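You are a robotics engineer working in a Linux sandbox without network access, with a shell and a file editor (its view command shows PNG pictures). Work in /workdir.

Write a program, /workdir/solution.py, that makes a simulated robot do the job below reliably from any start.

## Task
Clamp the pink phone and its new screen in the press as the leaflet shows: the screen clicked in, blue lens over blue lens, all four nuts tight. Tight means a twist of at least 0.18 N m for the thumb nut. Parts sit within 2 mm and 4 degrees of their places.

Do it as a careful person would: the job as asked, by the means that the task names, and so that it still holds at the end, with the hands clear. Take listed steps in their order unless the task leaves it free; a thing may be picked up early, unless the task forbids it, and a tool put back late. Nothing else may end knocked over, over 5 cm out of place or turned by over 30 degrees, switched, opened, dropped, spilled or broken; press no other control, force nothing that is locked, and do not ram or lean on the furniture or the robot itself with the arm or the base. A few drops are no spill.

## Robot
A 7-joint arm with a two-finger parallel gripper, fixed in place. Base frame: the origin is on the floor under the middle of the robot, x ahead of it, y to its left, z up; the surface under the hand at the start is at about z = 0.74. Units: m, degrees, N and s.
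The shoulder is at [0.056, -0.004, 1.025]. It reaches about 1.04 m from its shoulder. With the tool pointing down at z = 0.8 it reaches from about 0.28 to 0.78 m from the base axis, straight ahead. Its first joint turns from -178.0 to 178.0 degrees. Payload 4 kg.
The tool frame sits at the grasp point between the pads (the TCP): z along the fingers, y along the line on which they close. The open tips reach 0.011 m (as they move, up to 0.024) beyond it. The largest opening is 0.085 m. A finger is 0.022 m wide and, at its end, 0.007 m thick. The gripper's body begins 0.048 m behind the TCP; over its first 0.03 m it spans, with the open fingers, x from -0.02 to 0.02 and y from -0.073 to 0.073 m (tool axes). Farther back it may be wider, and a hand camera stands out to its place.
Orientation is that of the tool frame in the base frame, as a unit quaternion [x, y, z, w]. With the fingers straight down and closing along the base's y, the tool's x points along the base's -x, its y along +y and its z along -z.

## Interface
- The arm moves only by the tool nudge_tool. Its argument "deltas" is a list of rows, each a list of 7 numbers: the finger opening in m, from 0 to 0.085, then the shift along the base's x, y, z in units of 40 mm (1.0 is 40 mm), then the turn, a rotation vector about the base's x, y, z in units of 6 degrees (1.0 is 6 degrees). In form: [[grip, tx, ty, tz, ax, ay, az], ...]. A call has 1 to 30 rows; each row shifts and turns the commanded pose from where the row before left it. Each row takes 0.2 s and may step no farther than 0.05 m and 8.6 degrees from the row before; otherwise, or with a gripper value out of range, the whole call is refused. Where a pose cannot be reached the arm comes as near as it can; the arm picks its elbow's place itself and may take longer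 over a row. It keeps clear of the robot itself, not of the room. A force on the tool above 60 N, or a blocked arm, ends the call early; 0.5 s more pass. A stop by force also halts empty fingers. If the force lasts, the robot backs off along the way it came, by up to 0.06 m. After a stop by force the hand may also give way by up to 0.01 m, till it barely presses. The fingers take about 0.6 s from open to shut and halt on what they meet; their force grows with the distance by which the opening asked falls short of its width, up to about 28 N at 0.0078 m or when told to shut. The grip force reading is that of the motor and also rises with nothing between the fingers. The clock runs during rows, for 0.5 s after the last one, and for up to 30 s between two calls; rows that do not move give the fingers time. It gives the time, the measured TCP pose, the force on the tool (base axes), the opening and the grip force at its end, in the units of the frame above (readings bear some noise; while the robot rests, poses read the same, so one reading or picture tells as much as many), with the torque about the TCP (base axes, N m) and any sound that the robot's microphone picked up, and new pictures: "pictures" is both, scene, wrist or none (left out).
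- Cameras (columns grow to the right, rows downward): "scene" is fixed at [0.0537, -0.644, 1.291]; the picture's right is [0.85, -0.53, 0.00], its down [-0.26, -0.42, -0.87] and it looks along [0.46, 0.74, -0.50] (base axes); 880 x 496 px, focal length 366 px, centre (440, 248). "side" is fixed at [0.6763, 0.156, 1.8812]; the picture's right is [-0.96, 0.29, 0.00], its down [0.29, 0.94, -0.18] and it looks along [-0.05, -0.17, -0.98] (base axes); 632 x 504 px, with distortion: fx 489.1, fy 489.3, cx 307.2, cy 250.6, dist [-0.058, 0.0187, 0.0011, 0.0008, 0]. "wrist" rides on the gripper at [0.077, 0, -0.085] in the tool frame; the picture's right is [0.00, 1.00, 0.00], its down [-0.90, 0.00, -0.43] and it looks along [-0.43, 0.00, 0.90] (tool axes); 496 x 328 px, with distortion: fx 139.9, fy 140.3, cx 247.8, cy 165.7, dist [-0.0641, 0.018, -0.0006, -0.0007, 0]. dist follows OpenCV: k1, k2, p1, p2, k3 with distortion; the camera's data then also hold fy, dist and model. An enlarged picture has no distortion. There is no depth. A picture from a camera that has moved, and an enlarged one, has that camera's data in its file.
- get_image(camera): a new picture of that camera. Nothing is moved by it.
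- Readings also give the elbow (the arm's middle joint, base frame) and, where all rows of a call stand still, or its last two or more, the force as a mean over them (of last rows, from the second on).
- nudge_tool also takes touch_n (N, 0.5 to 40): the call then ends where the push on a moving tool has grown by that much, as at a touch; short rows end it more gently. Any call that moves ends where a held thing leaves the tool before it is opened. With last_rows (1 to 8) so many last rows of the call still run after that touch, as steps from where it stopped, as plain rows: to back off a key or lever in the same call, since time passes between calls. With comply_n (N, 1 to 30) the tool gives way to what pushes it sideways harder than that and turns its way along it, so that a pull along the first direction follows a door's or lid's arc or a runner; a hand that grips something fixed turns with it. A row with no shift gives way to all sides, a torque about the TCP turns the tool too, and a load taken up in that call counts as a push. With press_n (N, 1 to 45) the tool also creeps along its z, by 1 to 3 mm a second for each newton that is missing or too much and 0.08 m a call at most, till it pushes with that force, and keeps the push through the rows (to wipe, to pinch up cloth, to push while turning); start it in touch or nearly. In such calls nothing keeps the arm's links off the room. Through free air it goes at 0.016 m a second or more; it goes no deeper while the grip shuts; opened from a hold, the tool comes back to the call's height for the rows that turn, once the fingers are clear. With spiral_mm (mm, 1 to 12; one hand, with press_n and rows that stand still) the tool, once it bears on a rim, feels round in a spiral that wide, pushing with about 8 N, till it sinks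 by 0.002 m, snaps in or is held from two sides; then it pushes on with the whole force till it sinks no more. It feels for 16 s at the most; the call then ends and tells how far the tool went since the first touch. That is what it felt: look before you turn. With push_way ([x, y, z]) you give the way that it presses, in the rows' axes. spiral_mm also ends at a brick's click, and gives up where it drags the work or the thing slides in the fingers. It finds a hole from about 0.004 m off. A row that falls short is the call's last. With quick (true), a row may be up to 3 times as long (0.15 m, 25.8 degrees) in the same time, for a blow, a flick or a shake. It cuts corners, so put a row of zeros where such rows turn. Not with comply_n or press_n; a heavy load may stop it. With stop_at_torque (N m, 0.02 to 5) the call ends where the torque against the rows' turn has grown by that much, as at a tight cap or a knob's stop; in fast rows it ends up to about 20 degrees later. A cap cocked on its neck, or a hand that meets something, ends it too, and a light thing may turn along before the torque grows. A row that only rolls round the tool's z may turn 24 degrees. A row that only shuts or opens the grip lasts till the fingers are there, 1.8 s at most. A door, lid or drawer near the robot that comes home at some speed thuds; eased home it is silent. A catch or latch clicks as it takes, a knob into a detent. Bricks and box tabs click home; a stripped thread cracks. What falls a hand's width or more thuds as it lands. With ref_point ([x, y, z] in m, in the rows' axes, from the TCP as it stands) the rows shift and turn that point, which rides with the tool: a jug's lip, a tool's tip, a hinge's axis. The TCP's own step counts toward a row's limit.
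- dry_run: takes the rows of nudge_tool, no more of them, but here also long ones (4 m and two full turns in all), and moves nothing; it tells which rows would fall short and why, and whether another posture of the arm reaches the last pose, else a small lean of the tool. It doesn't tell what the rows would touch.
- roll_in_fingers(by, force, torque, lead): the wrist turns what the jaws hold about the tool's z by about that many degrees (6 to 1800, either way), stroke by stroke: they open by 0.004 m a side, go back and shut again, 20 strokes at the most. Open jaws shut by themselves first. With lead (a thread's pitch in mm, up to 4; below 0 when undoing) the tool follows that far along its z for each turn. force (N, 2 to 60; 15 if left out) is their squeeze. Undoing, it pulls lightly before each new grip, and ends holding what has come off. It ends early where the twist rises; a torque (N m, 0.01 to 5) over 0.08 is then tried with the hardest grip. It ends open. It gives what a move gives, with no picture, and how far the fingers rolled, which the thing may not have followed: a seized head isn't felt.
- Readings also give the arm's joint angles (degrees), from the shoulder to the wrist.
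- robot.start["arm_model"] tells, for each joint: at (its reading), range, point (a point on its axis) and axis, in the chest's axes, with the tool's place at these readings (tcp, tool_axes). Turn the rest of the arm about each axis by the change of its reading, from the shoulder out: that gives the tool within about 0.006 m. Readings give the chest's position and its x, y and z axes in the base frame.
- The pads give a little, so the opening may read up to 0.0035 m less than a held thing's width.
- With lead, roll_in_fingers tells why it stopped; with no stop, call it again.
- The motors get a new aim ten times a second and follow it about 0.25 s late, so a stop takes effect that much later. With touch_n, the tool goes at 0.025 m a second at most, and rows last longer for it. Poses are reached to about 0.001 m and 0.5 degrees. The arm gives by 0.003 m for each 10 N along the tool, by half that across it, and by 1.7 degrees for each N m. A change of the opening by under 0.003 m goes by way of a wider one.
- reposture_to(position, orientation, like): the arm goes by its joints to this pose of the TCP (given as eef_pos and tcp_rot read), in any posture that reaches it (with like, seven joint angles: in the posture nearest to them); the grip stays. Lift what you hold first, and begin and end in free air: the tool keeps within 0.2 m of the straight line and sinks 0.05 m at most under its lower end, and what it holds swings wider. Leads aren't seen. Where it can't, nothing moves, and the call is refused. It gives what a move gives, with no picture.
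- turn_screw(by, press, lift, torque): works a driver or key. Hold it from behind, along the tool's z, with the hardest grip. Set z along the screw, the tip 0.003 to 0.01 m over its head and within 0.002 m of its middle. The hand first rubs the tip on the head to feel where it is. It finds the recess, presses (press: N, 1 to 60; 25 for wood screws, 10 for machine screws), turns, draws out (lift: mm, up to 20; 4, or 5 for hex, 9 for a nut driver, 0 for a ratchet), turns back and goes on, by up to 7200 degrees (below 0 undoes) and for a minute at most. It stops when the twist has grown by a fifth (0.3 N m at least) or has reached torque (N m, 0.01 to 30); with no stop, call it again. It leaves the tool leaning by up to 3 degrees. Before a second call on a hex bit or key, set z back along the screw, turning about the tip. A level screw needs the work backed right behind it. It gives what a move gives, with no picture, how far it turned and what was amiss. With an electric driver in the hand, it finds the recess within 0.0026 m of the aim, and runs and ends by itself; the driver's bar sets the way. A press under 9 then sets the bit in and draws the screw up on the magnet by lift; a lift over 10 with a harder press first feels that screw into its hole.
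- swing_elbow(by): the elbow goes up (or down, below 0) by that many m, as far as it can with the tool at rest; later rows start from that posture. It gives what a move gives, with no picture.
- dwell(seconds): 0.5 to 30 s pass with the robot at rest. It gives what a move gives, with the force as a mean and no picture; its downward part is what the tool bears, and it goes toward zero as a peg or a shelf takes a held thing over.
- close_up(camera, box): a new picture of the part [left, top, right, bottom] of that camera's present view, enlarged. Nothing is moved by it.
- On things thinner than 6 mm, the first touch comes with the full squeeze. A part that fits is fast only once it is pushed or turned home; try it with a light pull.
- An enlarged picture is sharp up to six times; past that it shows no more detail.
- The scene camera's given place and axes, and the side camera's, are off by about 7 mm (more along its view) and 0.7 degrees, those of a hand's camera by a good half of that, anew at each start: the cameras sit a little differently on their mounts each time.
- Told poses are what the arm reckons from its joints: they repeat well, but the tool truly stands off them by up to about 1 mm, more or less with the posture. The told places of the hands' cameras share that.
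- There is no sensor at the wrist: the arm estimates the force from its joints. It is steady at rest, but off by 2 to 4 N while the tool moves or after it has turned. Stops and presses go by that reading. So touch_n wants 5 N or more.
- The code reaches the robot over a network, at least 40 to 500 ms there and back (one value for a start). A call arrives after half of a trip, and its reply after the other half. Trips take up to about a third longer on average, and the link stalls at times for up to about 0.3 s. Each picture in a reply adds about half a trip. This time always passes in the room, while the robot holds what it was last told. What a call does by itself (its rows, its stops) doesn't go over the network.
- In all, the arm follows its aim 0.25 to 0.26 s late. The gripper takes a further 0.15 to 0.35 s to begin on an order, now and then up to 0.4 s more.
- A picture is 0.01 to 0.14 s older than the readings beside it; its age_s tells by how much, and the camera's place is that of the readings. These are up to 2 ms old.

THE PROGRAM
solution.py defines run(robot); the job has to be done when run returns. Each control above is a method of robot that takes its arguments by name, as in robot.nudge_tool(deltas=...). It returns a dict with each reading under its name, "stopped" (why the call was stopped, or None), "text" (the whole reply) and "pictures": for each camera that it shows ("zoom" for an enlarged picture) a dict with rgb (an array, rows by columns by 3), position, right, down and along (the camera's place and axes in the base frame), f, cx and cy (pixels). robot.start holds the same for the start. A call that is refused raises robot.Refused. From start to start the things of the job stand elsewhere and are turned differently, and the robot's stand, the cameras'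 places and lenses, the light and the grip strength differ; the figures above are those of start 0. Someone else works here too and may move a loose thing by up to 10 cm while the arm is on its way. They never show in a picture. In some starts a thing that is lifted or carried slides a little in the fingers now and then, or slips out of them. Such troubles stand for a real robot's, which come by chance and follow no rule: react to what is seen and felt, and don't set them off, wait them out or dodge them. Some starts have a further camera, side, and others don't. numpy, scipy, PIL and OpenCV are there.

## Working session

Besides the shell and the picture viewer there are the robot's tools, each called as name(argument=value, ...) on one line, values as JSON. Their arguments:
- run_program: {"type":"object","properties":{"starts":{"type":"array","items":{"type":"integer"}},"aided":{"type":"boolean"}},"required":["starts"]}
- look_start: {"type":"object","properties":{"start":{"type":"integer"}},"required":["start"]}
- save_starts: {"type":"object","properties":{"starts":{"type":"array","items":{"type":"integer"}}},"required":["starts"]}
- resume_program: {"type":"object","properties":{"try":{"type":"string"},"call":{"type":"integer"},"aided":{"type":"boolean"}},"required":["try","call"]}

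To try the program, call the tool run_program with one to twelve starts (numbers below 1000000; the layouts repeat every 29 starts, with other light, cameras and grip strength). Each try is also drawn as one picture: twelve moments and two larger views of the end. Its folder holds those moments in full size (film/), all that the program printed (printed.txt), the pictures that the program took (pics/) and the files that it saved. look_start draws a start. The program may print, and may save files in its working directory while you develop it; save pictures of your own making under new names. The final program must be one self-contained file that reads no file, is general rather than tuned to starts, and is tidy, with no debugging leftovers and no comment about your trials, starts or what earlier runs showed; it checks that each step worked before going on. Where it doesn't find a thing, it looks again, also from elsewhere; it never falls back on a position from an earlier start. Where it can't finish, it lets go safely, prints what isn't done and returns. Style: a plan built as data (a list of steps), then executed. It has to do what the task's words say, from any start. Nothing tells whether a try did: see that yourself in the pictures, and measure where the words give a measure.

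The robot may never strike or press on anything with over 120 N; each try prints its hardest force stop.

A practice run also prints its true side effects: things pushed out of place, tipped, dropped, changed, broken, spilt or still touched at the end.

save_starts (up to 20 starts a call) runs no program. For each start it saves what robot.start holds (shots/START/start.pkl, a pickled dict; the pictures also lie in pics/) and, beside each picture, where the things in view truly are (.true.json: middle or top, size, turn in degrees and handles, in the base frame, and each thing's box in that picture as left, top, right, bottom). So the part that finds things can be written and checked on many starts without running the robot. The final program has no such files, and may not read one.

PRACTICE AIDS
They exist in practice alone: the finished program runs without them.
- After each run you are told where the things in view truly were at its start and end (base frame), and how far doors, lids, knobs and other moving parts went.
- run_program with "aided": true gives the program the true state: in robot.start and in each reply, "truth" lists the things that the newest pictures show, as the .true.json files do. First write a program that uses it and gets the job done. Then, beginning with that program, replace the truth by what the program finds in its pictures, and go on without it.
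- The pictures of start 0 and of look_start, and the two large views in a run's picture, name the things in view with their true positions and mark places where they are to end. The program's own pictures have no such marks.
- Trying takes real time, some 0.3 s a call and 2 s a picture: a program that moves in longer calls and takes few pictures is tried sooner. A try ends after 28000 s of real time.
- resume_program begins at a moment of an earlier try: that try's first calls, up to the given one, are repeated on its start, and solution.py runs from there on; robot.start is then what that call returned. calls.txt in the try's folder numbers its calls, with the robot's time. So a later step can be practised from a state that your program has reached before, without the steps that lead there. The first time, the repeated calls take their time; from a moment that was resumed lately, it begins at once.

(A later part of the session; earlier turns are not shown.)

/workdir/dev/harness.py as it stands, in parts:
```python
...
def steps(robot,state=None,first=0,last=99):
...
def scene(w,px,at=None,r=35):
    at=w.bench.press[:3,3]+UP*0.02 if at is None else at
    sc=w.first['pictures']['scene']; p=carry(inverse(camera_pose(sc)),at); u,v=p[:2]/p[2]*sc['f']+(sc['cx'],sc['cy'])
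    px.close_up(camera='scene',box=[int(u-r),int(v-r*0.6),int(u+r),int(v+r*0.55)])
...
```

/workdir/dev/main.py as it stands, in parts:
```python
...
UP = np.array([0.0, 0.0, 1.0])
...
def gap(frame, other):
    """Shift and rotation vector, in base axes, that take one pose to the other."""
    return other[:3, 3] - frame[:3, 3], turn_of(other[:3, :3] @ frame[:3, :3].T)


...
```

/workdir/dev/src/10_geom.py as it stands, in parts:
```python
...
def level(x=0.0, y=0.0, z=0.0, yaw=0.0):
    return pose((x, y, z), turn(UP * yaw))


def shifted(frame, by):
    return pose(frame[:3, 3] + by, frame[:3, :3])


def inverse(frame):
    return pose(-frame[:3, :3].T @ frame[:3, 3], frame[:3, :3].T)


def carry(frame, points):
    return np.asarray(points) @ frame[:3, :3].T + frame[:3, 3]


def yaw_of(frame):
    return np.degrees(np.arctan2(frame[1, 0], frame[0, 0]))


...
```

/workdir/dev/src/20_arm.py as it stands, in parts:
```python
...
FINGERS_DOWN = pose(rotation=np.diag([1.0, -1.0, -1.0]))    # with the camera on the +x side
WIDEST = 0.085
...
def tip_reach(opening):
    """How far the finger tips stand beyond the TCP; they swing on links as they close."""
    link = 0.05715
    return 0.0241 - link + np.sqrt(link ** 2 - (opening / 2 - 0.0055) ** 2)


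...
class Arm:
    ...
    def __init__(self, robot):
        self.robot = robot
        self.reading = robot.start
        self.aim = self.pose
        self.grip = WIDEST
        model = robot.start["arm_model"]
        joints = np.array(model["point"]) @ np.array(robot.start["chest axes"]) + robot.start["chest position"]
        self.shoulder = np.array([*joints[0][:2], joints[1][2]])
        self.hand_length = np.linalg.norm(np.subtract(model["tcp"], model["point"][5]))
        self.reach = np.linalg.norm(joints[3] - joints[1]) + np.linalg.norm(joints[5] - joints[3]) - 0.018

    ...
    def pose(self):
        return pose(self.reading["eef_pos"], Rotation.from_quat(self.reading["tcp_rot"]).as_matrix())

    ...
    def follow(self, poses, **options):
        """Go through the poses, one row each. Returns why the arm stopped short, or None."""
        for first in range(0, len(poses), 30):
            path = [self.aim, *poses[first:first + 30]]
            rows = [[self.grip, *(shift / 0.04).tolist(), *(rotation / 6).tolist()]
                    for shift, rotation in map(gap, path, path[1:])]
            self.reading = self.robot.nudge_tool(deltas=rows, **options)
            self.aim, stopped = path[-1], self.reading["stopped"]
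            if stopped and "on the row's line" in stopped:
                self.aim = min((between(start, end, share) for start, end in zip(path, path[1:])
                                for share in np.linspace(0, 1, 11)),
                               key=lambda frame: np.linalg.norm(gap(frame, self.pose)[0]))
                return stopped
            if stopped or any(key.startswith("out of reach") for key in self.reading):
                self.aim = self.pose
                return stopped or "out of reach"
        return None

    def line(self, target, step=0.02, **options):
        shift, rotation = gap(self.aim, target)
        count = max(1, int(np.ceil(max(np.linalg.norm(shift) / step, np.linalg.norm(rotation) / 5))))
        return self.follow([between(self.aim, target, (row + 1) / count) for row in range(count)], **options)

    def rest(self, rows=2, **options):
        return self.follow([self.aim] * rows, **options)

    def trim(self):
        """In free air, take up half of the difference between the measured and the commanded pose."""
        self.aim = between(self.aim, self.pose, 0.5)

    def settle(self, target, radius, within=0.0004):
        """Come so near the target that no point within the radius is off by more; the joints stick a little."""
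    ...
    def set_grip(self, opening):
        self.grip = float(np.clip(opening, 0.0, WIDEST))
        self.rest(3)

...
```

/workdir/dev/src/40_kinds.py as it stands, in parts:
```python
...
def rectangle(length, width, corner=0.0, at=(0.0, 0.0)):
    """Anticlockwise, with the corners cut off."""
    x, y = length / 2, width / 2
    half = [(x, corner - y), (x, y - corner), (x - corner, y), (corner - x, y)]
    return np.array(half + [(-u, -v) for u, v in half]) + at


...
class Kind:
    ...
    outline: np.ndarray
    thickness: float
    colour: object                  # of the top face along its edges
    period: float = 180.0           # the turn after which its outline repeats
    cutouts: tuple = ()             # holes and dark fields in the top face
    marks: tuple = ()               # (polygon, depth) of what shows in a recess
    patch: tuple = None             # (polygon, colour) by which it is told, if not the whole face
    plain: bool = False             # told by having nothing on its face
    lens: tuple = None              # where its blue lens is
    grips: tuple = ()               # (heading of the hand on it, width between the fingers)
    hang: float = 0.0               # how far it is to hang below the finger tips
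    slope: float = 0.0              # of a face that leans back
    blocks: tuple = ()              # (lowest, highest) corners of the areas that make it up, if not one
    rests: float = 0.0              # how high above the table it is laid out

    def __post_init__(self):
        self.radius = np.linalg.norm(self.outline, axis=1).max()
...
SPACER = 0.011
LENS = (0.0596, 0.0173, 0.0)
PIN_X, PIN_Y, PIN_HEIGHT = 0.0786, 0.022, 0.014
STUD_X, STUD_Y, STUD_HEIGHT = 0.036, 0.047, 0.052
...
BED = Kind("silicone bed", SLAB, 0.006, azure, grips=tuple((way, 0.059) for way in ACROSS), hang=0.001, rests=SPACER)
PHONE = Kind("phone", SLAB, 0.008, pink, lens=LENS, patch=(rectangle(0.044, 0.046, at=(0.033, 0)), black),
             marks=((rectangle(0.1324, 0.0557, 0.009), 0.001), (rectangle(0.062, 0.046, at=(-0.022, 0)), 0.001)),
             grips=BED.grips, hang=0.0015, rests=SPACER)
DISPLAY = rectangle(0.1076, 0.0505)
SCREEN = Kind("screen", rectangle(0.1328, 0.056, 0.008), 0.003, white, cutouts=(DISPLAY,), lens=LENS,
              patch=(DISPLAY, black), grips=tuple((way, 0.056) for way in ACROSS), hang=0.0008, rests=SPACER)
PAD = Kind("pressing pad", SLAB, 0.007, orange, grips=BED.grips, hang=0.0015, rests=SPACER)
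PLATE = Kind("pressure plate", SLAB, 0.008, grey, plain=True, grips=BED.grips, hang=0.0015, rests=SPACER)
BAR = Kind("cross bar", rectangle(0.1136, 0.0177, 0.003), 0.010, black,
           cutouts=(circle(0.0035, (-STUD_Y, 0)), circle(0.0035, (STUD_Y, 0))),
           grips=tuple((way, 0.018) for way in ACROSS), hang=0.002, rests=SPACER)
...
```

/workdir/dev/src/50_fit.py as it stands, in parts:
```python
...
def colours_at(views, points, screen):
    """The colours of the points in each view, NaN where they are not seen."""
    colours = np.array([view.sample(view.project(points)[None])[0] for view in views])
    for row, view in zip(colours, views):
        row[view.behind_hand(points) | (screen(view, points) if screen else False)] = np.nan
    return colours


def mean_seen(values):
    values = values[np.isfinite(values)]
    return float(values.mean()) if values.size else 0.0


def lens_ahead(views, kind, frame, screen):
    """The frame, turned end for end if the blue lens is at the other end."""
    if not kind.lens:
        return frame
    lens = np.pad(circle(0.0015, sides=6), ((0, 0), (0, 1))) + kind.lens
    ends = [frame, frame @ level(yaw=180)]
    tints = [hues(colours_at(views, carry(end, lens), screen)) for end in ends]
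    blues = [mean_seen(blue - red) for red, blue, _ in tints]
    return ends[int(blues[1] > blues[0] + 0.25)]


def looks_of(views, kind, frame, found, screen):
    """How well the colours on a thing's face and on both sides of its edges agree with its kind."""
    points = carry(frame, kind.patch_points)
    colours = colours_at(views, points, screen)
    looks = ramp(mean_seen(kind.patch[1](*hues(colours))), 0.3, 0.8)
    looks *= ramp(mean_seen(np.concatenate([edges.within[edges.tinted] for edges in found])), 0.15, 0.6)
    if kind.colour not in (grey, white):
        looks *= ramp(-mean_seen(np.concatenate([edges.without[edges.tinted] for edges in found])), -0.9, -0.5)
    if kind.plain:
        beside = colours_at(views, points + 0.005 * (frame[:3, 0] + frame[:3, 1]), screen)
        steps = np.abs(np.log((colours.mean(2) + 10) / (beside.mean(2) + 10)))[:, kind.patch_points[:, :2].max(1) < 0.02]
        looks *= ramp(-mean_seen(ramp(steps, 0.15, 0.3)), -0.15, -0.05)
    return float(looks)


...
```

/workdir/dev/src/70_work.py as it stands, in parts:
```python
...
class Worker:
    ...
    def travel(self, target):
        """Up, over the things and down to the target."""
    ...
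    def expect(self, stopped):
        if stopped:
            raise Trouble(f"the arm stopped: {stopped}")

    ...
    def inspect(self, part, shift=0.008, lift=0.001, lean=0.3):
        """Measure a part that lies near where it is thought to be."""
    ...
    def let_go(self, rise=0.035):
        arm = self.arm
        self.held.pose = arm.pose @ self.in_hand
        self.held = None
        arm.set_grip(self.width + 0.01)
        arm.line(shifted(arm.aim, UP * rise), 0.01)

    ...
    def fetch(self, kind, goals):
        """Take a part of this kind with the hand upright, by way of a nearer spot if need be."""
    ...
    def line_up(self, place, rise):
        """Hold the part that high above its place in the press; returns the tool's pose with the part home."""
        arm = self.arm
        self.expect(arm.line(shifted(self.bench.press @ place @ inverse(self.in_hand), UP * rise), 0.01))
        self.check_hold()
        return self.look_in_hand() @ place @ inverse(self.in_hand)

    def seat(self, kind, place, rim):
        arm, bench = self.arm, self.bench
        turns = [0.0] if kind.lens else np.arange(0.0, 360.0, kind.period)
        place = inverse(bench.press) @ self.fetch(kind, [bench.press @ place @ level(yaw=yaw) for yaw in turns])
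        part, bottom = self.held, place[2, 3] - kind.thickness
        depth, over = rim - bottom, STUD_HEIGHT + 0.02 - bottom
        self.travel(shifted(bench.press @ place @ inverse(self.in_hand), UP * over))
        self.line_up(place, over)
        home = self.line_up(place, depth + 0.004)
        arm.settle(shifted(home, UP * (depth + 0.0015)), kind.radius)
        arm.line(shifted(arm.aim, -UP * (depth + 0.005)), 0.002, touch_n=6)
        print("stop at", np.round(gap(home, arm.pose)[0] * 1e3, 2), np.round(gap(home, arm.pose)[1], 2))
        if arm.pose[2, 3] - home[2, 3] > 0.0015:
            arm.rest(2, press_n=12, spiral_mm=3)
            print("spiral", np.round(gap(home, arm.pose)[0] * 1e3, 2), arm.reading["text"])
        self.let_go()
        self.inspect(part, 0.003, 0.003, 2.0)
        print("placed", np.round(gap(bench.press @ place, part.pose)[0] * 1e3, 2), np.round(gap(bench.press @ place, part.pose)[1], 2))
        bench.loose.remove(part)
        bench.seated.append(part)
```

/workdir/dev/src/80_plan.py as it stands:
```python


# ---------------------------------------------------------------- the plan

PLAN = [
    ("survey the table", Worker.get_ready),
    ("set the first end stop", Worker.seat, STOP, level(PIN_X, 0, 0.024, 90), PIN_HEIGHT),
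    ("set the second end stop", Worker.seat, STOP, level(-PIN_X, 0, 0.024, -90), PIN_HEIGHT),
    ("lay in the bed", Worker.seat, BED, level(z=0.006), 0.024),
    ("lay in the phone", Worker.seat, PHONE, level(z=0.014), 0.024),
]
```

resume_program(try="012_start0", call=207)

```text
start 0: the program ran to its end; ended at 345 s after 34 calls; force stops 0; side effects: none; picture: runs/014_start0/film.png
truly, at the start (base frame, m): end stop middle [0.837, -0.378, 0.752], turned -176.0 degrees; end stop middle [0.651, 0.385, 0.752], turned 97.0 degrees; silicone bed middle [0.478, 0.146, 0.754], turned -74.0 degrees; pink phone body middle [0.563, 0.17, 0.755], turned -74.0 degrees; pressing pad middle [0.539, -0.301, 0.754], turned -88.0 degrees; pressure plate middle [0.627, -0.297, 0.755], turned -88.0 degrees; cross bar middle [0.693, -0.295, 0.756], turned -88.0 degrees; cross bar middle [0.741, -0.293, 0.756], turned -88.0 degrees; white phone screen middle [0.647, 0.195, 0.752], turned -74.0 degrees; thumb nut middle [0.748, 0.015, 0.747], turned 57.0 degrees; thumb nut middle [0.451, -0.18, 0.747], turned -130.0 degrees; thumb nut middle [0.76, 0.088, 0.747], turned 87.0 degrees; thumb nut middle [0.732, -0.159, 0.747], turned -105.0 degrees; phone parts board middle [0.563, 0.17, 0.745], turned -74.0 degrees
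truly, at the end (base frame, m): end stop middle [0.641, 0.041, 0.766], turned 91.0 degrees; end stop middle [0.64, -0.102, 0.766], turned -90.0 degrees; silicone bed middle [0.641, -0.03, 0.757], turned 90.0 degrees; pink phone body middle [0.641, -0.031, 0.764], turned -90.0 degrees; pressing pad middle [0.539, -0.301, 0.754], turned -88.0 degrees; pressure plate middle [0.627, -0.297, 0.755], turned -88.0 degrees; cross bar middle [0.693, -0.295, 0.756], turned -88.0 degrees; cross bar middle [0.741, -0.293, 0.756], turned -88.0 degrees; white phone screen middle [0.641, -0.031, 0.768], turned -90.0 degrees; thumb nut middle [0.748, 0.015, 0.747], turned 57.0 degrees; thumb nut middle [0.451, -0.18, 0.747], turned -130.0 degrees; thumb nut middle [0.76, 0.088, 0.747], turned 87.0 degrees; thumb nut middle [0.732, -0.159, 0.747], turned -105.0 degrees; phone parts board middle [0.563, 0.17, 0.745], turned -74.0 degrees; screen press leaflet middle [0.889, -0.03, 0.873], turned -90.0 degrees; press parts board middle [0.627, -0.297, 0.745], turned -88.0 degrees
touch [ 0.5  0.4 -0.2] [-0.7, -0.9, 1.2]
dragged [-0.7 -0.7 -0.9] [ 0.16 -0.16  0.07] [-1.2, -1.5, -1.2] ['heard: snap']
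screen vs phone [-0.4  0.3  1.4] [-0.1  -0.19 -0.28]
touch [ 0.4  0.6 -1.4] [0.2, -0.7, 2.3]
dragged [ 0.3  0.2 -0.1] [0.32 0.32 0.29] [1.1, 0.2, 2.8] []
screen vs phone [-0.3  0.1  1.1] [ 0.05 -0.15 -0.28]
touch [ 0.1  0.7 -1.4] [1.9, -1.8, 1.7]
0 [ 0.1  0.7 -1.5] [1.5, -1.0, 3.3] None
1 [ 0.2  0.7 -1.6] [1.6, -1.0, 4.6] None
2 [ 0.3  0.7 -1.6] [0.2, -1.3, 5.0] None
3 [ 0.4  0.7 -1.7] [-0.3, -1.7, 6.7] None
4 [ 0.6  0.7 -1.8] [-1.3, -2.3, 7.4] None
5 [ 0.6  0.7 -1.9] [-2.2, -1.9, 10.2] None
6 [ 0.6  0.5 -2.1] [-3.0, -1.0, 12.2] None
7 [ 0.7  0.5 -2.1] [-3.0, -1.5, 12.2] None
8 [ 0.8  0.5 -2.2] [-3.7, -1.6, 14.0] None
screen vs phone [-0.2  0.6  1.3] [ 0.12 -0.2  -0.31]
calls 241
```

```bash
cd /workdir/dev; python3 - <<'EOF'
s=open('src/40_kinds.py').read()
s=s.replace("DISPLAY = rectangle(0.1076, 0.0505)","DISPLAY = rectangle(0.1084, 0.0510)")
s=s.replace("rectangle(0.1328, 0.056, 0.008), 0.003,","rectangle(0.1334, 0.0563, 0.008), 0.0025,").replace("hang=0.0008, rests","hang=-0.0017, rests")
s=s.replace("    lens: tuple = None              # where its blue lens is","    lens: bool = False              # whether it has a blue lens at its +x end")
s=s.replace("lens=LENS","lens=True").replace("LENS = (0.0596, 0.0173, 0.0)\n","")
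open('src/40_kinds.py','w').write(s)
s=open('src/50_fit.py').read()
a=s.index('def lens_ahead'); b=s.index('def looks_of')
s=s[:a]+'''def lens_ahead(views, kind, frame, screen):
    """The frame, turned end for end if the lens and the speaker show at the other end, which should be blank."""
    if not kind.lens:
        return frame
    row = np.mgrid[0.0605:1:1, -0.02:0.02:27j, 0:1].reshape(3, -1).T
    ends = [frame, frame @ level(yaw=180)]
    logs = [np.log(colours_at(views, carry(end, row), screen) + 20) for end in ends]
    busy = [mean_seen(np.abs(values[:, 3:] - values[:, :-3])) for values in logs]
    return ends[int(busy[0] > 0 and busy[1] > busy[0] + 0.04)]


'''+s[b:]
open('src/50_fit.py','w').write(s)
s=open('src/20_arm.py').read()
s=s.replace('''        self.grip = WIDEST
''','''        self.grip = WIDEST
        self.heard = ""
''',1)
s=s.replace('''            self.aim, stopped = path[-1], self.reading["stopped"]
''','''            self.aim, stopped = path[-1], self.reading["stopped"]
            self.heard += str(self.reading.get("heard", ""))
''')
open('src/20_arm.py','w').write(s)
s=open('src/70_work.py').read()
a=s.index('    def seat(')
s=s[:a]+'''    def bring(self, kind, place, rim):
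        """Fetch a part and hold it just over the rim that it has to pass; returns the tool's pose with it home."""
        bench = self.bench
        turns = [0.0] if kind.lens else np.arange(0.0, 360.0, kind.period)
        place = inverse(bench.press) @ self.fetch(kind, [bench.press @ place @ level(yaw=yaw) for yaw in turns])
        bottom = place[2, 3] - kind.thickness
        over = STUD_HEIGHT + 0.02 - bottom
        self.travel(shifted(bench.press @ place @ inverse(self.in_hand), UP * over))
        self.line_up(place, over)
        home = self.line_up(place, rim - bottom + 0.005)
        self.arm.settle(shifted(home, UP * (rim - bottom + 0.0018)), kind.radius)
        return home, place

    def sink(self, home):
        """Lower the held part till it bears; returns how high above home it stands."""
        arm = self.arm
        arm.line(shifted(arm.aim, UP * (home[2, 3] - 0.004 - arm.aim[2, 3])), 0.001, touch_n=6)
        print("stop at", np.round(gap(home, arm.pose)[0] * 1e3, 2), np.round(gap(home, arm.pose)[1], 2))
        return arm.pose[2, 3] - home[2, 3]

    def seat(self, kind, place, rim):
        arm, bench = self.arm, self.bench
        home, place = self.bring(kind, place, rim)
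        part = self.held
        if self.sink(home) > 0.001:
            arm.rest(2, press_n=12, spiral_mm=3)
            print("spiral", np.round(gap(home, arm.pose)[0] * 1e3, 2), arm.reading["stopped"])
        self.let_go()
        self.inspect(part, 0.003, 0.003, 2.0)
        print("placed", np.round(gap(bench.press @ place, part.pose)[0] * 1e3, 2), np.round(gap(bench.press @ place, part.pose)[1], 2))
        bench.loose.remove(part)
        bench.seated.append(part)

    def coax(self, part, target):
        """Slide a part to its place under two finger tips and push it down; returns the height of its top."""
        arm, spread = self.arm, 0.025
        top = level(*target[:2, 3], part.pose[2, 3] + tip_reach(spread), yaw_of(arm.aim)) @ FINGERS_DOWN
        arm.set_grip(spread)
        self.expect(arm.line(shifted(top, UP * 0.005)))
        arm.line(shifted(top, -UP * 0.005), 0.0005, touch_n=5)
        slide = level(*target[:2, 3], 0, yaw_of(target)) @ inverse(level(*part.pose[:2, 3], 0, yaw_of(part.pose)))
        arm.line(shifted(arm.aim, -UP * 0.001))
        arm.line(slide @ arm.aim, 0.0005)
        arm.line(shifted(arm.aim, -UP * 0.008), 0.001)
        arm.line(shifted(arm.aim, UP * 0.008), 0.002)
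        height = arm.pose[2, 3] - tip_reach(spread)
        arm.line(shifted(arm.aim, UP * 0.035), 0.005)
        arm.set_grip(0.07)
        arm.trim()
        return height

    def fit_screen(self, height):
        arm, bench = self.arm, self.bench
        phone = bench.seated[-1].pose
        target = level(*phone[:2, 3], bench.press[2, 3] + height, yaw_of(phone))
        home, _ = self.bring(SCREEN, inverse(bench.press) @ target, height + 0.001)
        screen = self.held
        arm.heard = ""
        self.sink(home)
        self.let_go()
        for _ in range(5):
            self.inspect(screen, 0.003, 0.002, 1.0)
            print("screen", np.round(gap(target, screen.pose)[0] * 1e3, 2), np.round(gap(target, screen.pose)[1], 2), arm.heard)
            if "snap" in arm.heard:
                break
            print("top", self.coax(screen, target) - target[2, 3])
        bench.loose.remove(screen)
        bench.seated.append(screen)
'''
open('src/70_work.py','w').write(s)
s=open('src/80_plan.py').read()
s=s.replace('''level(z=0.014), 0.024),
''','''level(z=0.014), 0.024),
    ("click in the screen", Worker.fit_screen, 0.015),
    ("lay on the pad", Worker.seat, PAD, level(z=0.022), 0.024),
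    ("lay on the plate", Worker.seat, PLATE, level(z=0.030), 0.024),
    ("set the first bar", Worker.seat, BAR, level(STUD_X, 0, 0.040, 90), STUD_HEIGHT),
    ("set the second bar", Worker.seat, BAR, level(-STUD_X, 0, 0.040, 90), STUD_HEIGHT),
''')
open('src/80_plan.py','w').write(s)
EOF
./build.sh; cd ..; cat > solution.py <<'EOF'
import sys
sys.path.insert(0,'/workdir/dev')
from harness import *
def run(robot):
    w,px=steps(robot,'/workdir/runs/014_start0/state_6.pkl',6)
    scene(w,px,r=45)
EOF
```

```text
(no output)
```

resume_program(try="014_start0", call=241)

```text
start 0: the program ran to its end; ended at 509 s after 126 calls; force stops 0; side effects: none; picture: runs/015_start0/film.png
truly, at the start (base frame, m): end stop middle [0.837, -0.378, 0.752], turned -176.0 degrees; end stop middle [0.651, 0.385, 0.752], turned 97.0 degrees; silicone bed middle [0.478, 0.146, 0.754], turned -74.0 degrees; pink phone body middle [0.563, 0.17, 0.755], turned -74.0 degrees; pressing pad middle [0.539, -0.301, 0.754], turned -88.0 degrees; pressure plate middle [0.627, -0.297, 0.755], turned -88.0 degrees; cross bar middle [0.693, -0.295, 0.756], turned -88.0 degrees; cross bar middle [0.741, -0.293, 0.756], turned -88.0 degrees; white phone screen middle [0.647, 0.195, 0.752], turned -74.0 degrees; thumb nut middle [0.748, 0.015, 0.747], turned 57.0 degrees; thumb nut middle [0.451, -0.18, 0.747], turned -130.0 degrees; thumb nut middle [0.76, 0.088, 0.747], turned 87.0 degrees; thumb nut middle [0.732, -0.159, 0.747], turned -105.0 degrees; phone parts board middle [0.563, 0.17, 0.745], turned -74.0 degrees
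truly, at the end (base frame, m): end stop middle [0.641, 0.042, 0.766], turned 91.0 degrees; end stop middle [0.64, -0.102, 0.766], turned -90.0 degrees; silicone bed middle [0.641, -0.03, 0.757], turned 90.0 degrees; pink phone body middle [0.641, -0.031, 0.764], turned -90.0 degrees; pressing pad middle [0.641, -0.03, 0.772], turned -90.0 degrees; pressure plate middle [0.641, -0.031, 0.78], turned -90.0 degrees; cross bar middle [0.641, -0.065, 0.789], turned 0.0 degrees; cross bar middle [0.64, 0.006, 0.789], turned 0.0 degrees; white phone screen middle [0.641, -0.031, 0.768], turned -90.0 degrees; thumb nut middle [0.748, 0.015, 0.747], turned 57.0 degrees; thumb nut middle [0.451, -0.18, 0.747], turned -130.0 degrees; thumb nut middle [0.76, 0.088, 0.747], turned 87.0 degrees; thumb nut middle [0.732, -0.159, 0.747], turned -105.0 degrees; phone parts board middle [0.563, 0.17, 0.745], turned -74.0 degrees; screen press leaflet middle [0.889, -0.03, 0.873], turned -90.0 degrees; press parts board middle [0.627, -0.297, 0.745], turned -88.0 degrees
stop at [ 0.47 -0.1   0.16] [-0.17 -0.15  0.16]
placed [ 1.03 -0.74  0.03] [ 0.48 -0.04 -0.06]
== 6 lay on the pad done; state_7 at call 267
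stop at [ 0.09 -0.28 -0.38] [ 0.06  0.04 -0.25]
placed [ 0.92 -1.82  0.37] [ 0.61 -0.01 -0.3 ]
== 7 lay on the plate done; state_8 at call 295
stop at [ 0.01 -0.09  8.39] [ 0.27 -0.19  0.05]
spiral [-0.09 -0.19 -0.21] stopped in row 2: it sank and bears again, or is held from two sides; the commanded pose is now the measured one
placed [2.01 0.48 1.76] [ 0.07  0.63 -0.02]
== 8 set the first bar done; state_9 at call 320
stop at [ 0.11 -0.3   0.22] [-0.09 -0.02  0.32]
placed [ 1.75 -0.17  1.61] [-0.01  0.41  0.42]
== 9 set the second bar done; state_10 at call 366
```

```bash
cd /workdir; grep -n "measure\|==" runs/015_start0/trace.txt | cut -c1-140; cd dev; R=../runs/015_start0; python3 show.py /tmp/a.png 1.3 3 $R/m011.pkl $R/m012.pkl $R/m015.pkl $R/m017.pkl $R/m022.pkl $R/m024.pkl
```

```text
1:== 6 lay on the pad
7:   measure#0 inspect pressing pad fit=1.00 looks=1.00 d=[-0.4 -0.1  0.4] r=[ 0.01  0.   -0.09]
19:   measure#1 look_in_hand pressing pad fit=1.00 looks=1.00 d=[-0.7 -0.1  1.1] r=[-0.01 -0.21 -0.17]
20:   measure#2 look_in_hand press fit=1.00 looks=1.00 d=[-0.1  0.1  0.1] r=[-0.   -0.    0.02]
23:   measure#3 look_in_hand pressing pad fit=0.93 looks=1.00 d=[ 0.  -0.5 -0. ] r=[-0.04  0.05  0.  ]
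24:   measure#4 look_in_hand press fit=0.99 looks=1.00 d=[0.1 0.4 0.2] r=[-0. -0.  0.]
33:   measure#5 inspect pressing pad fit=1.00 looks=1.00 d=[-0.5 -0.1 -0.3] r=[ 0.12 -0.66 -0.22]
34:== 7 lay on the plate
40:   measure#6 inspect pressure plate fit=0.97 looks=0.82 d=[ 6.8 -0.1 -0.1] r=[0.01 0.09 0.14]
52:   measure#7 look_in_hand pressure plate fit=0.97 looks=1.00 d=[-0.4 -1.   2.3] r=[-0.06  1.24  0.52]
53:   measure#8 look_in_hand press fit=1.00 looks=1.00 d=[-0.1  0.1  0.1] r=[-0.   -0.    0.01]
56:   measure#9 look_in_hand pressure plate fit=0.95 looks=1.00 d=[-0.5  0.4 -1.3] r=[ 0.02 -1.76 -0.12]
57:   measure#10 look_in_hand press fit=0.99 looks=1.00 d=[-0.   0.2  0.2] r=[-0.   -0.    0.02]
68:   measure#11 inspect pressure plate fit=0.94 looks=1.00 d=[-1.6 -0.7  0.6] r=[-0.05 -0.56 -0.07]
69:== 8 set the first bar
75:   measure#12 inspect cross bar fit=0.92 looks=1.00 d=[-3.8 -0.5  0.8] r=[-0.01  0.22  0.3 ]
87:   measure#13 look_in_hand cross bar fit=0.98 looks=0.74 d=[-0.2 -0.2 -0.7] r=[-0.    0.08 -0.  ]
88:   measure#14 look_in_hand press fit=1.00 looks=1.00 d=[ 0.  -0.2  0.2] r=[-0.    0.01  0.01]
91:   measure#15 look_in_hand cross bar fit=0.96 looks=0.70 d=[-0.7 -0.5  0.4] r=[-0.    0.07 -0.01]
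92:   measure#16 look_in_hand press fit=1.00 looks=1.00 d=[-0.1 -0.   0.2] r=[ 0.    0.   -0.03]
100:   measure#17 inspect cross bar fit=0.62 looks=1.00 d=[-1.9 -0.5  1.8] r=[ 0.08 -1.4  -0.04]
101:== 9 set the second bar
107:   measure#18 inspect cross bar fit=0.96 looks=0.94 d=[-0.9 -0.4  0.8] r=[ 0.01 -0.29  0.04]
125:   measure#19 inspect cross bar fit=0.94 looks=1.00 d=[ 0.2 -1.2  0.6] r=[-0.    0.15  0.05]
137:   measure#20 look_in_hand cross bar fit=0.96 looks=0.71 d=[-0.4 -0.8 -1.8] r=[-0.    0.17 -0.02]
138:   measure#21 look_in_hand press fit=1.00 looks=1.00 d=[ 0.2 -0.3  0.1] r=[ 0.   -0.    0.03]
141:   measure#22 look_in_hand cross bar fit=0.97 looks=0.65 d=[-0.3 -0.3  0.2] r=[-0.   -0.15 -0.02]
142:   measure#23 look_in_hand press fit=1.00 looks=1.00 d=[ 0.2 -0.3  0.1] r=[-0.   -0.    0.01]
154:   measure#24 inspect cross bar fit=0.70 looks=1.00 d=[-1.9 -0.4  1.3] r=[-0.08 -0.42  0.09]
```

View /tmp/a.png

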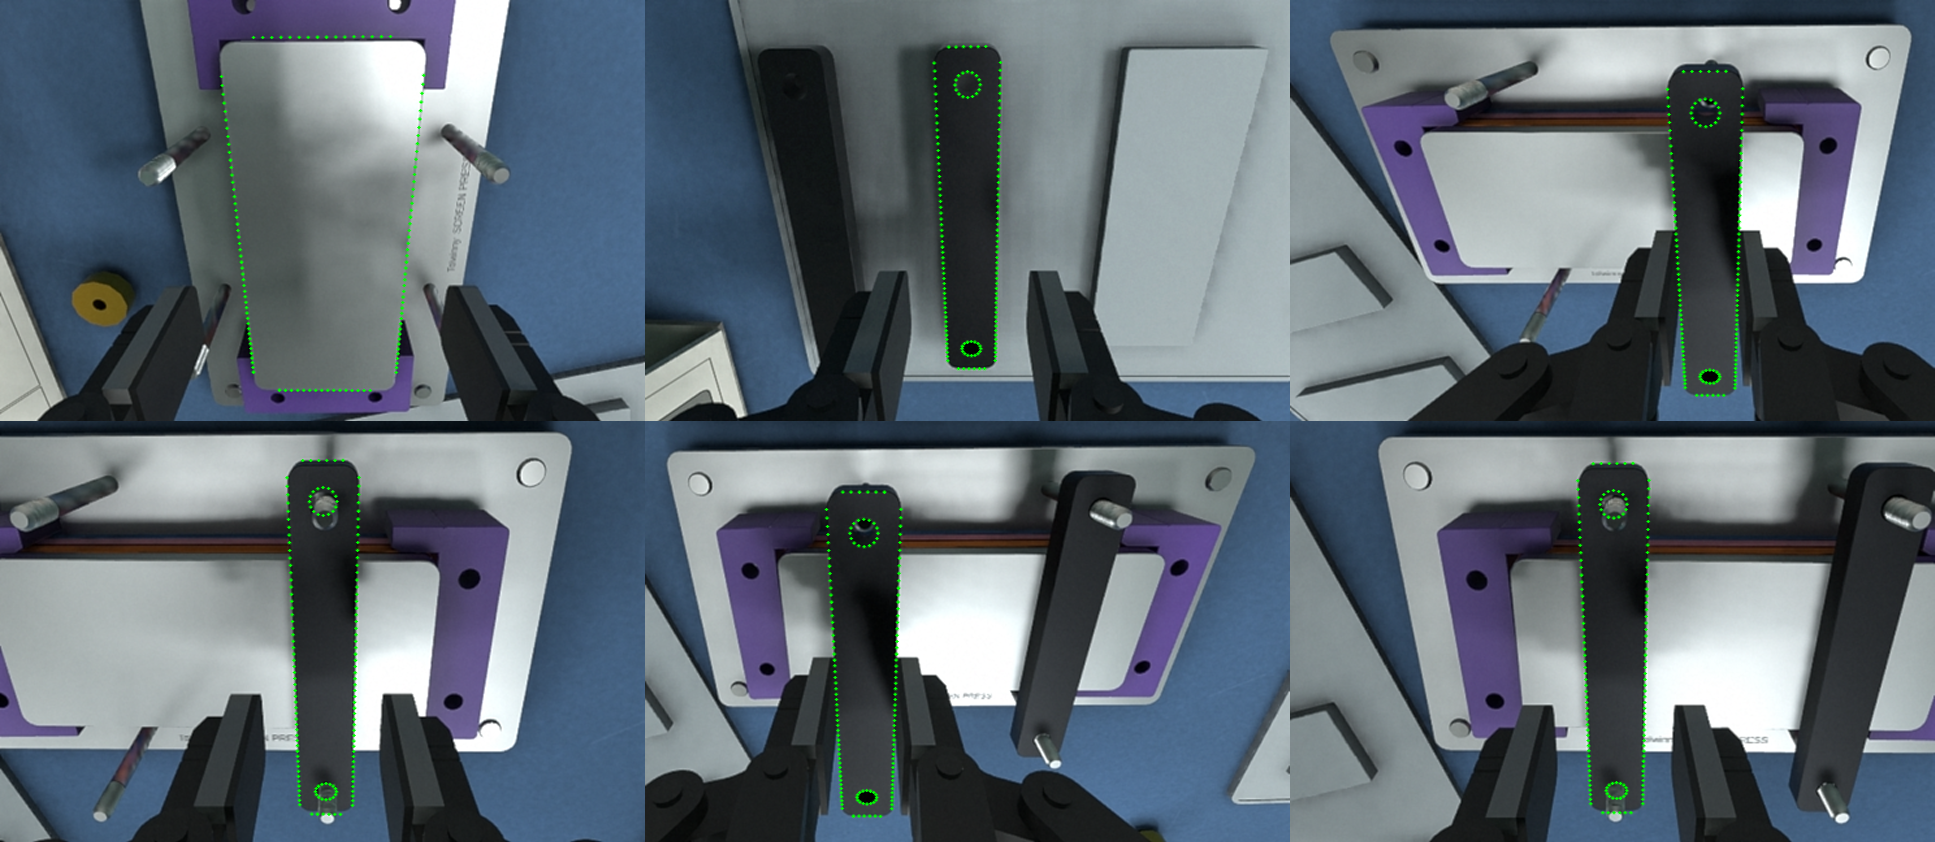

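```bash
cd /workdir/dev; wc -l src/*.py; cat src/00_head.py src/10_geom.py src/20_arm.py src/30_cam.py
```

```text
   15 src/00_head.py
   65 src/10_geom.py
  143 src/20_arm.py
   80 src/30_cam.py
  146 src/40_kinds.py
  283 src/50_fit.py
  110 src/60_bench.py
   41 src/65_grip.py
  279 src/70_work.py
   16 src/80_plan.py
 1178 total
"""Clamp a phone and its new screen in the screen press, in the order of the leaflet.

The hand camera surveys the table and is calibrated on the press. Each part is then measured by its
edges before it is gripped, again in the fingers together with the press, and once more after it has
been let go. Lengths are in m, angles in degrees; poses are 4 x 4 matrices.
"""
from dataclasses import dataclass
from itertools import product

import cv2
import numpy as np
from scipy.ndimage import gaussian_filter1d, maximum_filter1d
from scipy.optimize import least_squares
from scipy.spatial.transform import Rotation


# ---------------------------------------------------------------- poses

UP = np.array([0.0, 0.0, 1.0])


class Trouble(Exception):
    """A step did not work out."""


def turn(vector):
    return Rotation.from_rotvec(vector, degrees=True).as_matrix()


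def turn_of(matrix):
    return Rotation.from_matrix(matrix[:3, :3]).as_rotvec(degrees=True)


def pose(position=(0, 0, 0), rotation=np.eye(3)):
    result = np.eye(4)
    result[:3, :3], result[:3, 3] = rotation, position
    return result


def level(x=0.0, y=0.0, z=0.0, yaw=0.0):
    return pose((x, y, z), turn(UP * yaw))


def shifted(frame, by):
    return pose(frame[:3, 3] + by, frame[:3, :3])


def inverse(frame):
    return pose(-frame[:3, :3].T @ frame[:3, 3], frame[:3, :3].T)


def carry(frame, points):
    return np.asarray(points) @ frame[:3, :3].T + frame[:3, 3]


def yaw_of(frame):
    return np.degrees(np.arctan2(frame[1, 0], frame[0, 0]))


def tilt_of(frame):
    return np.degrees(np.arccos(min(1.0, abs(frame[2, 2]))))


def wrap(angle, period=360.0):
    return (angle + period / 2) % period - period / 2


def gap(frame, other):
    """Shift and rotation vector, in base axes, that take one pose to the other."""
    return other[:3, 3] - frame[:3, 3], turn_of(other[:3, :3] @ frame[:3, :3].T)


def between(frame, other, share):
    shift, rotation = gap(frame, other)
    return pose(frame[:3, 3] + share * shift, turn(share * rotation) @ frame[:3, :3])


def ramp(value, low, high):
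    return np.clip((value - low) / (high - low), 0.0, 1.0)


# ---------------------------------------------------------------- the arm

FINGERS_DOWN = pose(rotation=np.diag([1.0, -1.0, -1.0]))    # with the camera on the +x side
WIDEST = 0.085
ROLL_LIMIT = 150.0      # keeps the last joint off its end


def tip_reach(opening):
    """How far the finger tips stand beyond the TCP; they swing on links as they close."""
    link = 0.05715
    return 0.0241 - link + np.sqrt(link ** 2 - (opening / 2 - 0.0055) ** 2)


def hand_boxes(opening):
    """The hand as boxes (lowest corner, highest corner) in the tool frame, the fingers' first."""
    tip, inner = tip_reach(opening), opening / 2
    boxes = []
    for half, near, far, back, front in ((0.011, inner, inner + 0.008, tip - 0.02, tip),
                                         (0.012, inner, inner + 0.015, tip - 0.045, tip - 0.02),
                                         (0.020, inner / 2, inner + 0.032, -0.08, tip - 0.042)):
        boxes += [((-half, near, back), (half, far, front)), ((-half, -far, back), (half, -near, front))]
    boxes += [((-0.020, -0.066, -0.10), (0.020, 0.066, -0.048)),     # palm and knuckles
              ((-0.045, -0.047, -0.31), (0.045, 0.047, -0.065)),     # wrist
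              ((0.030, -0.047, -0.18), (0.100, 0.047, -0.065))]      # camera
    return np.array(boxes)


class Arm:
    """Moves the tool by rows and keeps track of the commanded pose."""

    def __init__(self, robot):
        self.robot = robot
        self.reading = robot.start
        self.aim = self.pose
        self.grip = WIDEST
        self.heard = ""
        model = robot.start["arm_model"]
        joints = np.array(model["point"]) @ np.array(robot.start["chest axes"]) + robot.start["chest position"]
        self.shoulder = np.array([*joints[0][:2], joints[1][2]])
        self.hand_length = np.linalg.norm(np.subtract(model["tcp"], model["point"][5]))
        self.reach = np.linalg.norm(joints[3] - joints[1]) + np.linalg.norm(joints[5] - joints[3]) - 0.018

    @property
    def pose(self):
        return pose(self.reading["eef_pos"], Rotation.from_quat(self.reading["tcp_rot"]).as_matrix())

    @property
    def opening(self):
        return self.reading["grip_width"]

    def wrist(self, tool):
        return tool[:3, 3] - self.hand_length * tool[:3, 2]

    def bearing(self, point):
        return np.degrees(np.arctan2(point[1] - self.shoulder[1], point[0] - self.shoulder[0]))

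    def split(self, tool):
        """The tool's lean from straight down (a rotation vector) and its heading from the arm's bearing."""
        axis = np.cross(-UP, tool[:3, 2])
        sine = np.linalg.norm(axis)
        lean = axis / max(sine, 1e-9) * np.degrees(np.arctan2(sine, -tool[2, 2]))
        return lean, wrap(yaw_of(turn(-lean) @ tool[:3, :3]) - self.bearing(self.wrist(tool)))

    def can_reach(self, tool):
        span = self.wrist(tool) - self.shoulder
        return (np.linalg.norm(span) < self.reach and np.linalg.norm(span[:2]) > 0.25
                and abs(self.split(tool)[1]) < ROLL_LIMIT)

    def command(self, name, **arguments):
        """Any call after which the commanded pose is to be taken as the measured one."""
        self.reading = getattr(self.robot, name)(**arguments)
        self.aim = self.pose
        return self.reading

    def follow(self, poses, **options):
        """Go through the poses, one row each. Returns why the arm stopped short, or None."""
        for first in range(0, len(poses), 30):
            path = [self.aim, *poses[first:first + 30]]
            rows = [[self.grip, *(shift / 0.04).tolist(), *(rotation / 6).tolist()]
                    for shift, rotation in map(gap, path, path[1:])]
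            self.reading = self.robot.nudge_tool(deltas=rows, **options)
            self.aim, stopped = path[-1], self.reading["stopped"]
            self.heard += str(self.reading.get("heard", ""))
            if stopped and "on the row's line" in stopped:
                self.aim = min((between(start, end, share) for start, end in zip(path, path[1:])
                                for share in np.linspace(0, 1, 11)),
                               key=lambda frame: np.linalg.norm(gap(frame, self.pose)[0]))
                return stopped
            if stopped or any(key.startswith("out of reach") for key in self.reading):
                self.aim = self.pose
                return stopped or "out of reach"
        return None

    def line(self, target, step=0.02, **options):
        shift, rotation = gap(self.aim, target)
        count = max(1, int(np.ceil(max(np.linalg.norm(shift) / step, np.linalg.norm(rotation) / 5))))
        return self.follow([between(self.aim, target, (row + 1) / count) for row in range(count)], **options)

    def rest(self, rows=2, **options):
        return self.follow([self.aim] * rows, **options)

    def trim(self):
        """In free air, take up half of the difference between the measured and the commanded pose."""
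        self.aim = between(self.aim, self.pose, 0.5)

    def settle(self, target, radius, within=0.0004):
        """Come so near the target that no point within the radius is off by more; the joints stick a little."""
        stopped = self.line(target, 0.005, touch_n=10)
        for attempt in range(12):
            shift, rotation = gap(self.pose, target)
            off = max(np.linalg.norm(shift[:2]) + radius * abs(np.radians(rotation[2])), abs(shift[2]) * 0.7)
            if stopped or off < within * (1 + attempt / 10):
                break
            self.trim()
            stopped = self.line(target)
        return stopped

        self.grip = float(np.clip(opening, 0.0, WIDEST))
        self.rest(3)

    def sweep_path(self, start, target, step, roll=None):
        """Poses from start to target with the wrist on a line, the hand rolling the way its joint allows."""
        (lean0, heading0), (lean1, heading1) = self.split(start), self.split(target)
        if roll is not None:
            heading0 = roll + wrap(heading0 - roll)
        wrist0, wrist1 = self.wrist(start), self.wrist(target)
        yaw0, yaw1 = heading0 + self.bearing(wrist0), heading1 + self.bearing(wrist1)
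        size = max(np.linalg.norm(wrist1 - wrist0) + self.hand_length * np.radians(np.linalg.norm(lean1 - lean0)),
                   (abs(yaw1 - yaw0) + np.linalg.norm(lean1 - lean0)) * 0.005)
        count = int(np.ceil(size / step)) + 1
        poses = []
        for part in np.interp(np.arange(1, count + 1), (0, 1, count - 1, count), (0, 0.5, count - 1.5, count - 1)):
            part /= max(count - 1, 1)
            rotation = turn(lean0 + part * (lean1 - lean0)) @ turn(UP * (yaw0 + part * (yaw1 - yaw0)))
            rotation = rotation @ FINGERS_DOWN[:3, :3]
            poses.append(pose(wrist0 + part * (wrist1 - wrist0) + self.hand_length * rotation[:, 2], rotation))
        return poses + [target]

    def sweep(self, target, step=0.04):
        return self.follow(self.sweep_path(self.aim, target, step, self.reading["joint angles"][6]))


# ---------------------------------------------------------------- the hand camera

def camera_pose(picture):
    axes = np.array([picture["right"], picture["down"], picture["along"]]).T
    return pose(picture["position"], Rotation.from_matrix(axes).as_matrix())


class Camera:
    """The hand camera; `error` is how it truly sits against its told place."""

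    def __init__(self, robot, arm):
        self.robot, self.arm = robot, arm
        self.lens = robot.start["pictures"]["wrist"]
        self.mount = inverse(arm.pose) @ camera_pose(self.lens)
        self.error = np.eye(4)

    def shoot(self, box):
        height, width = self.lens["rgb"].shape[:2]
        box = np.clip(np.round(box), 0, (width, height, width, height))
        picture = self.robot.close_up(camera="wrist", box=[int(edge) for edge in box])["pictures"]["zoom"]
        return View(picture, self, self.arm.opening)

    def look_at(self, points, margin=0.01):
        """An enlarged picture that holds the points."""
        local = carry(inverse(self.arm.pose @ self.mount @ self.error), points)
        depth = np.maximum(local[:, 2:], 0.03)
        pixels = local[:, :2] / depth * self.lens["f"] + (self.lens["cx"], self.lens["cy"])
        border = margin / depth * self.lens["f"]
        size = np.array(self.lens["rgb"].shape[1::-1])
        low, high = np.clip((pixels - border).min(0), 0, size), np.clip((pixels + border).max(0), 0, size)
        half = size / 2 * max(((high - low) / size).max(), 1 / 6)
        middle = np.clip((low + high) / 2, half, size - half)
        return self.shoot((*(middle - half), *(middle + half)))

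    def look_wide(self):
        """Most of the view beyond the finger tips."""
        height, width = self.lens["rgb"].shape[:2]
        return self.shoot((0.17 * width, 0, 0.83 * width, 0.62 * height))

    def tool_for(self, position, rotation):
        """The pose of the tool, so turned, that puts the camera at this position."""
        return pose(position - rotation @ self.mount[:3, 3], rotation)


class View:
    """One picture with the place it was taken from."""

    def __init__(self, picture, camera, opening):
        self.rgb = np.ascontiguousarray(picture["rgb"][..., :3], np.float32)
        self.told, self.camera, self.opening = camera_pose(picture), camera, opening
        self.tool = self.told @ inverse(camera.mount)
        self.focal, self.centre = picture["f"], np.array([picture["cx"], picture["cy"]]) - 0.5

    @property
    def eye(self):
        return (self.told @ self.camera.error)[:3, 3]

    def project(self, points):
        local = carry(inverse(self.told @ self.camera.error), points)
        return local[..., :2] / np.maximum(local[..., 2:], 1e-3) * self.focal + self.centre

    def sample(self, pixels):
        """Colours at a two-dimensional array of pixels; NaN outside the picture."""
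        pixels = np.clip(pixels, -10, 5000).astype(np.float32)
        return cv2.remap(self.rgb, pixels, None, cv2.INTER_LINEAR, borderValue=(np.nan,) * 3)

    def hidden_by(self, frame, boxes, points):
        """Which points lie behind or in any of the boxes, which are given in that frame."""
        eye, points = carry(inverse(frame), self.eye), carry(inverse(frame), points)
        hidden = np.zeros(points.shape[:-1], bool)
        for low, high in boxes:
            first, second = (low - eye) / (points - eye + 1e-12), (high - eye) / (points - eye + 1e-12)
            enter, leave = np.minimum(first, second).max(-1), np.maximum(first, second).min(-1)
            hidden |= (enter < leave) & (enter < 1) & (leave > 0)
        return hidden

    def behind_hand(self, points):
        return self.hidden_by(self.tool, hand_boxes(self.opening)[:7], points)
```

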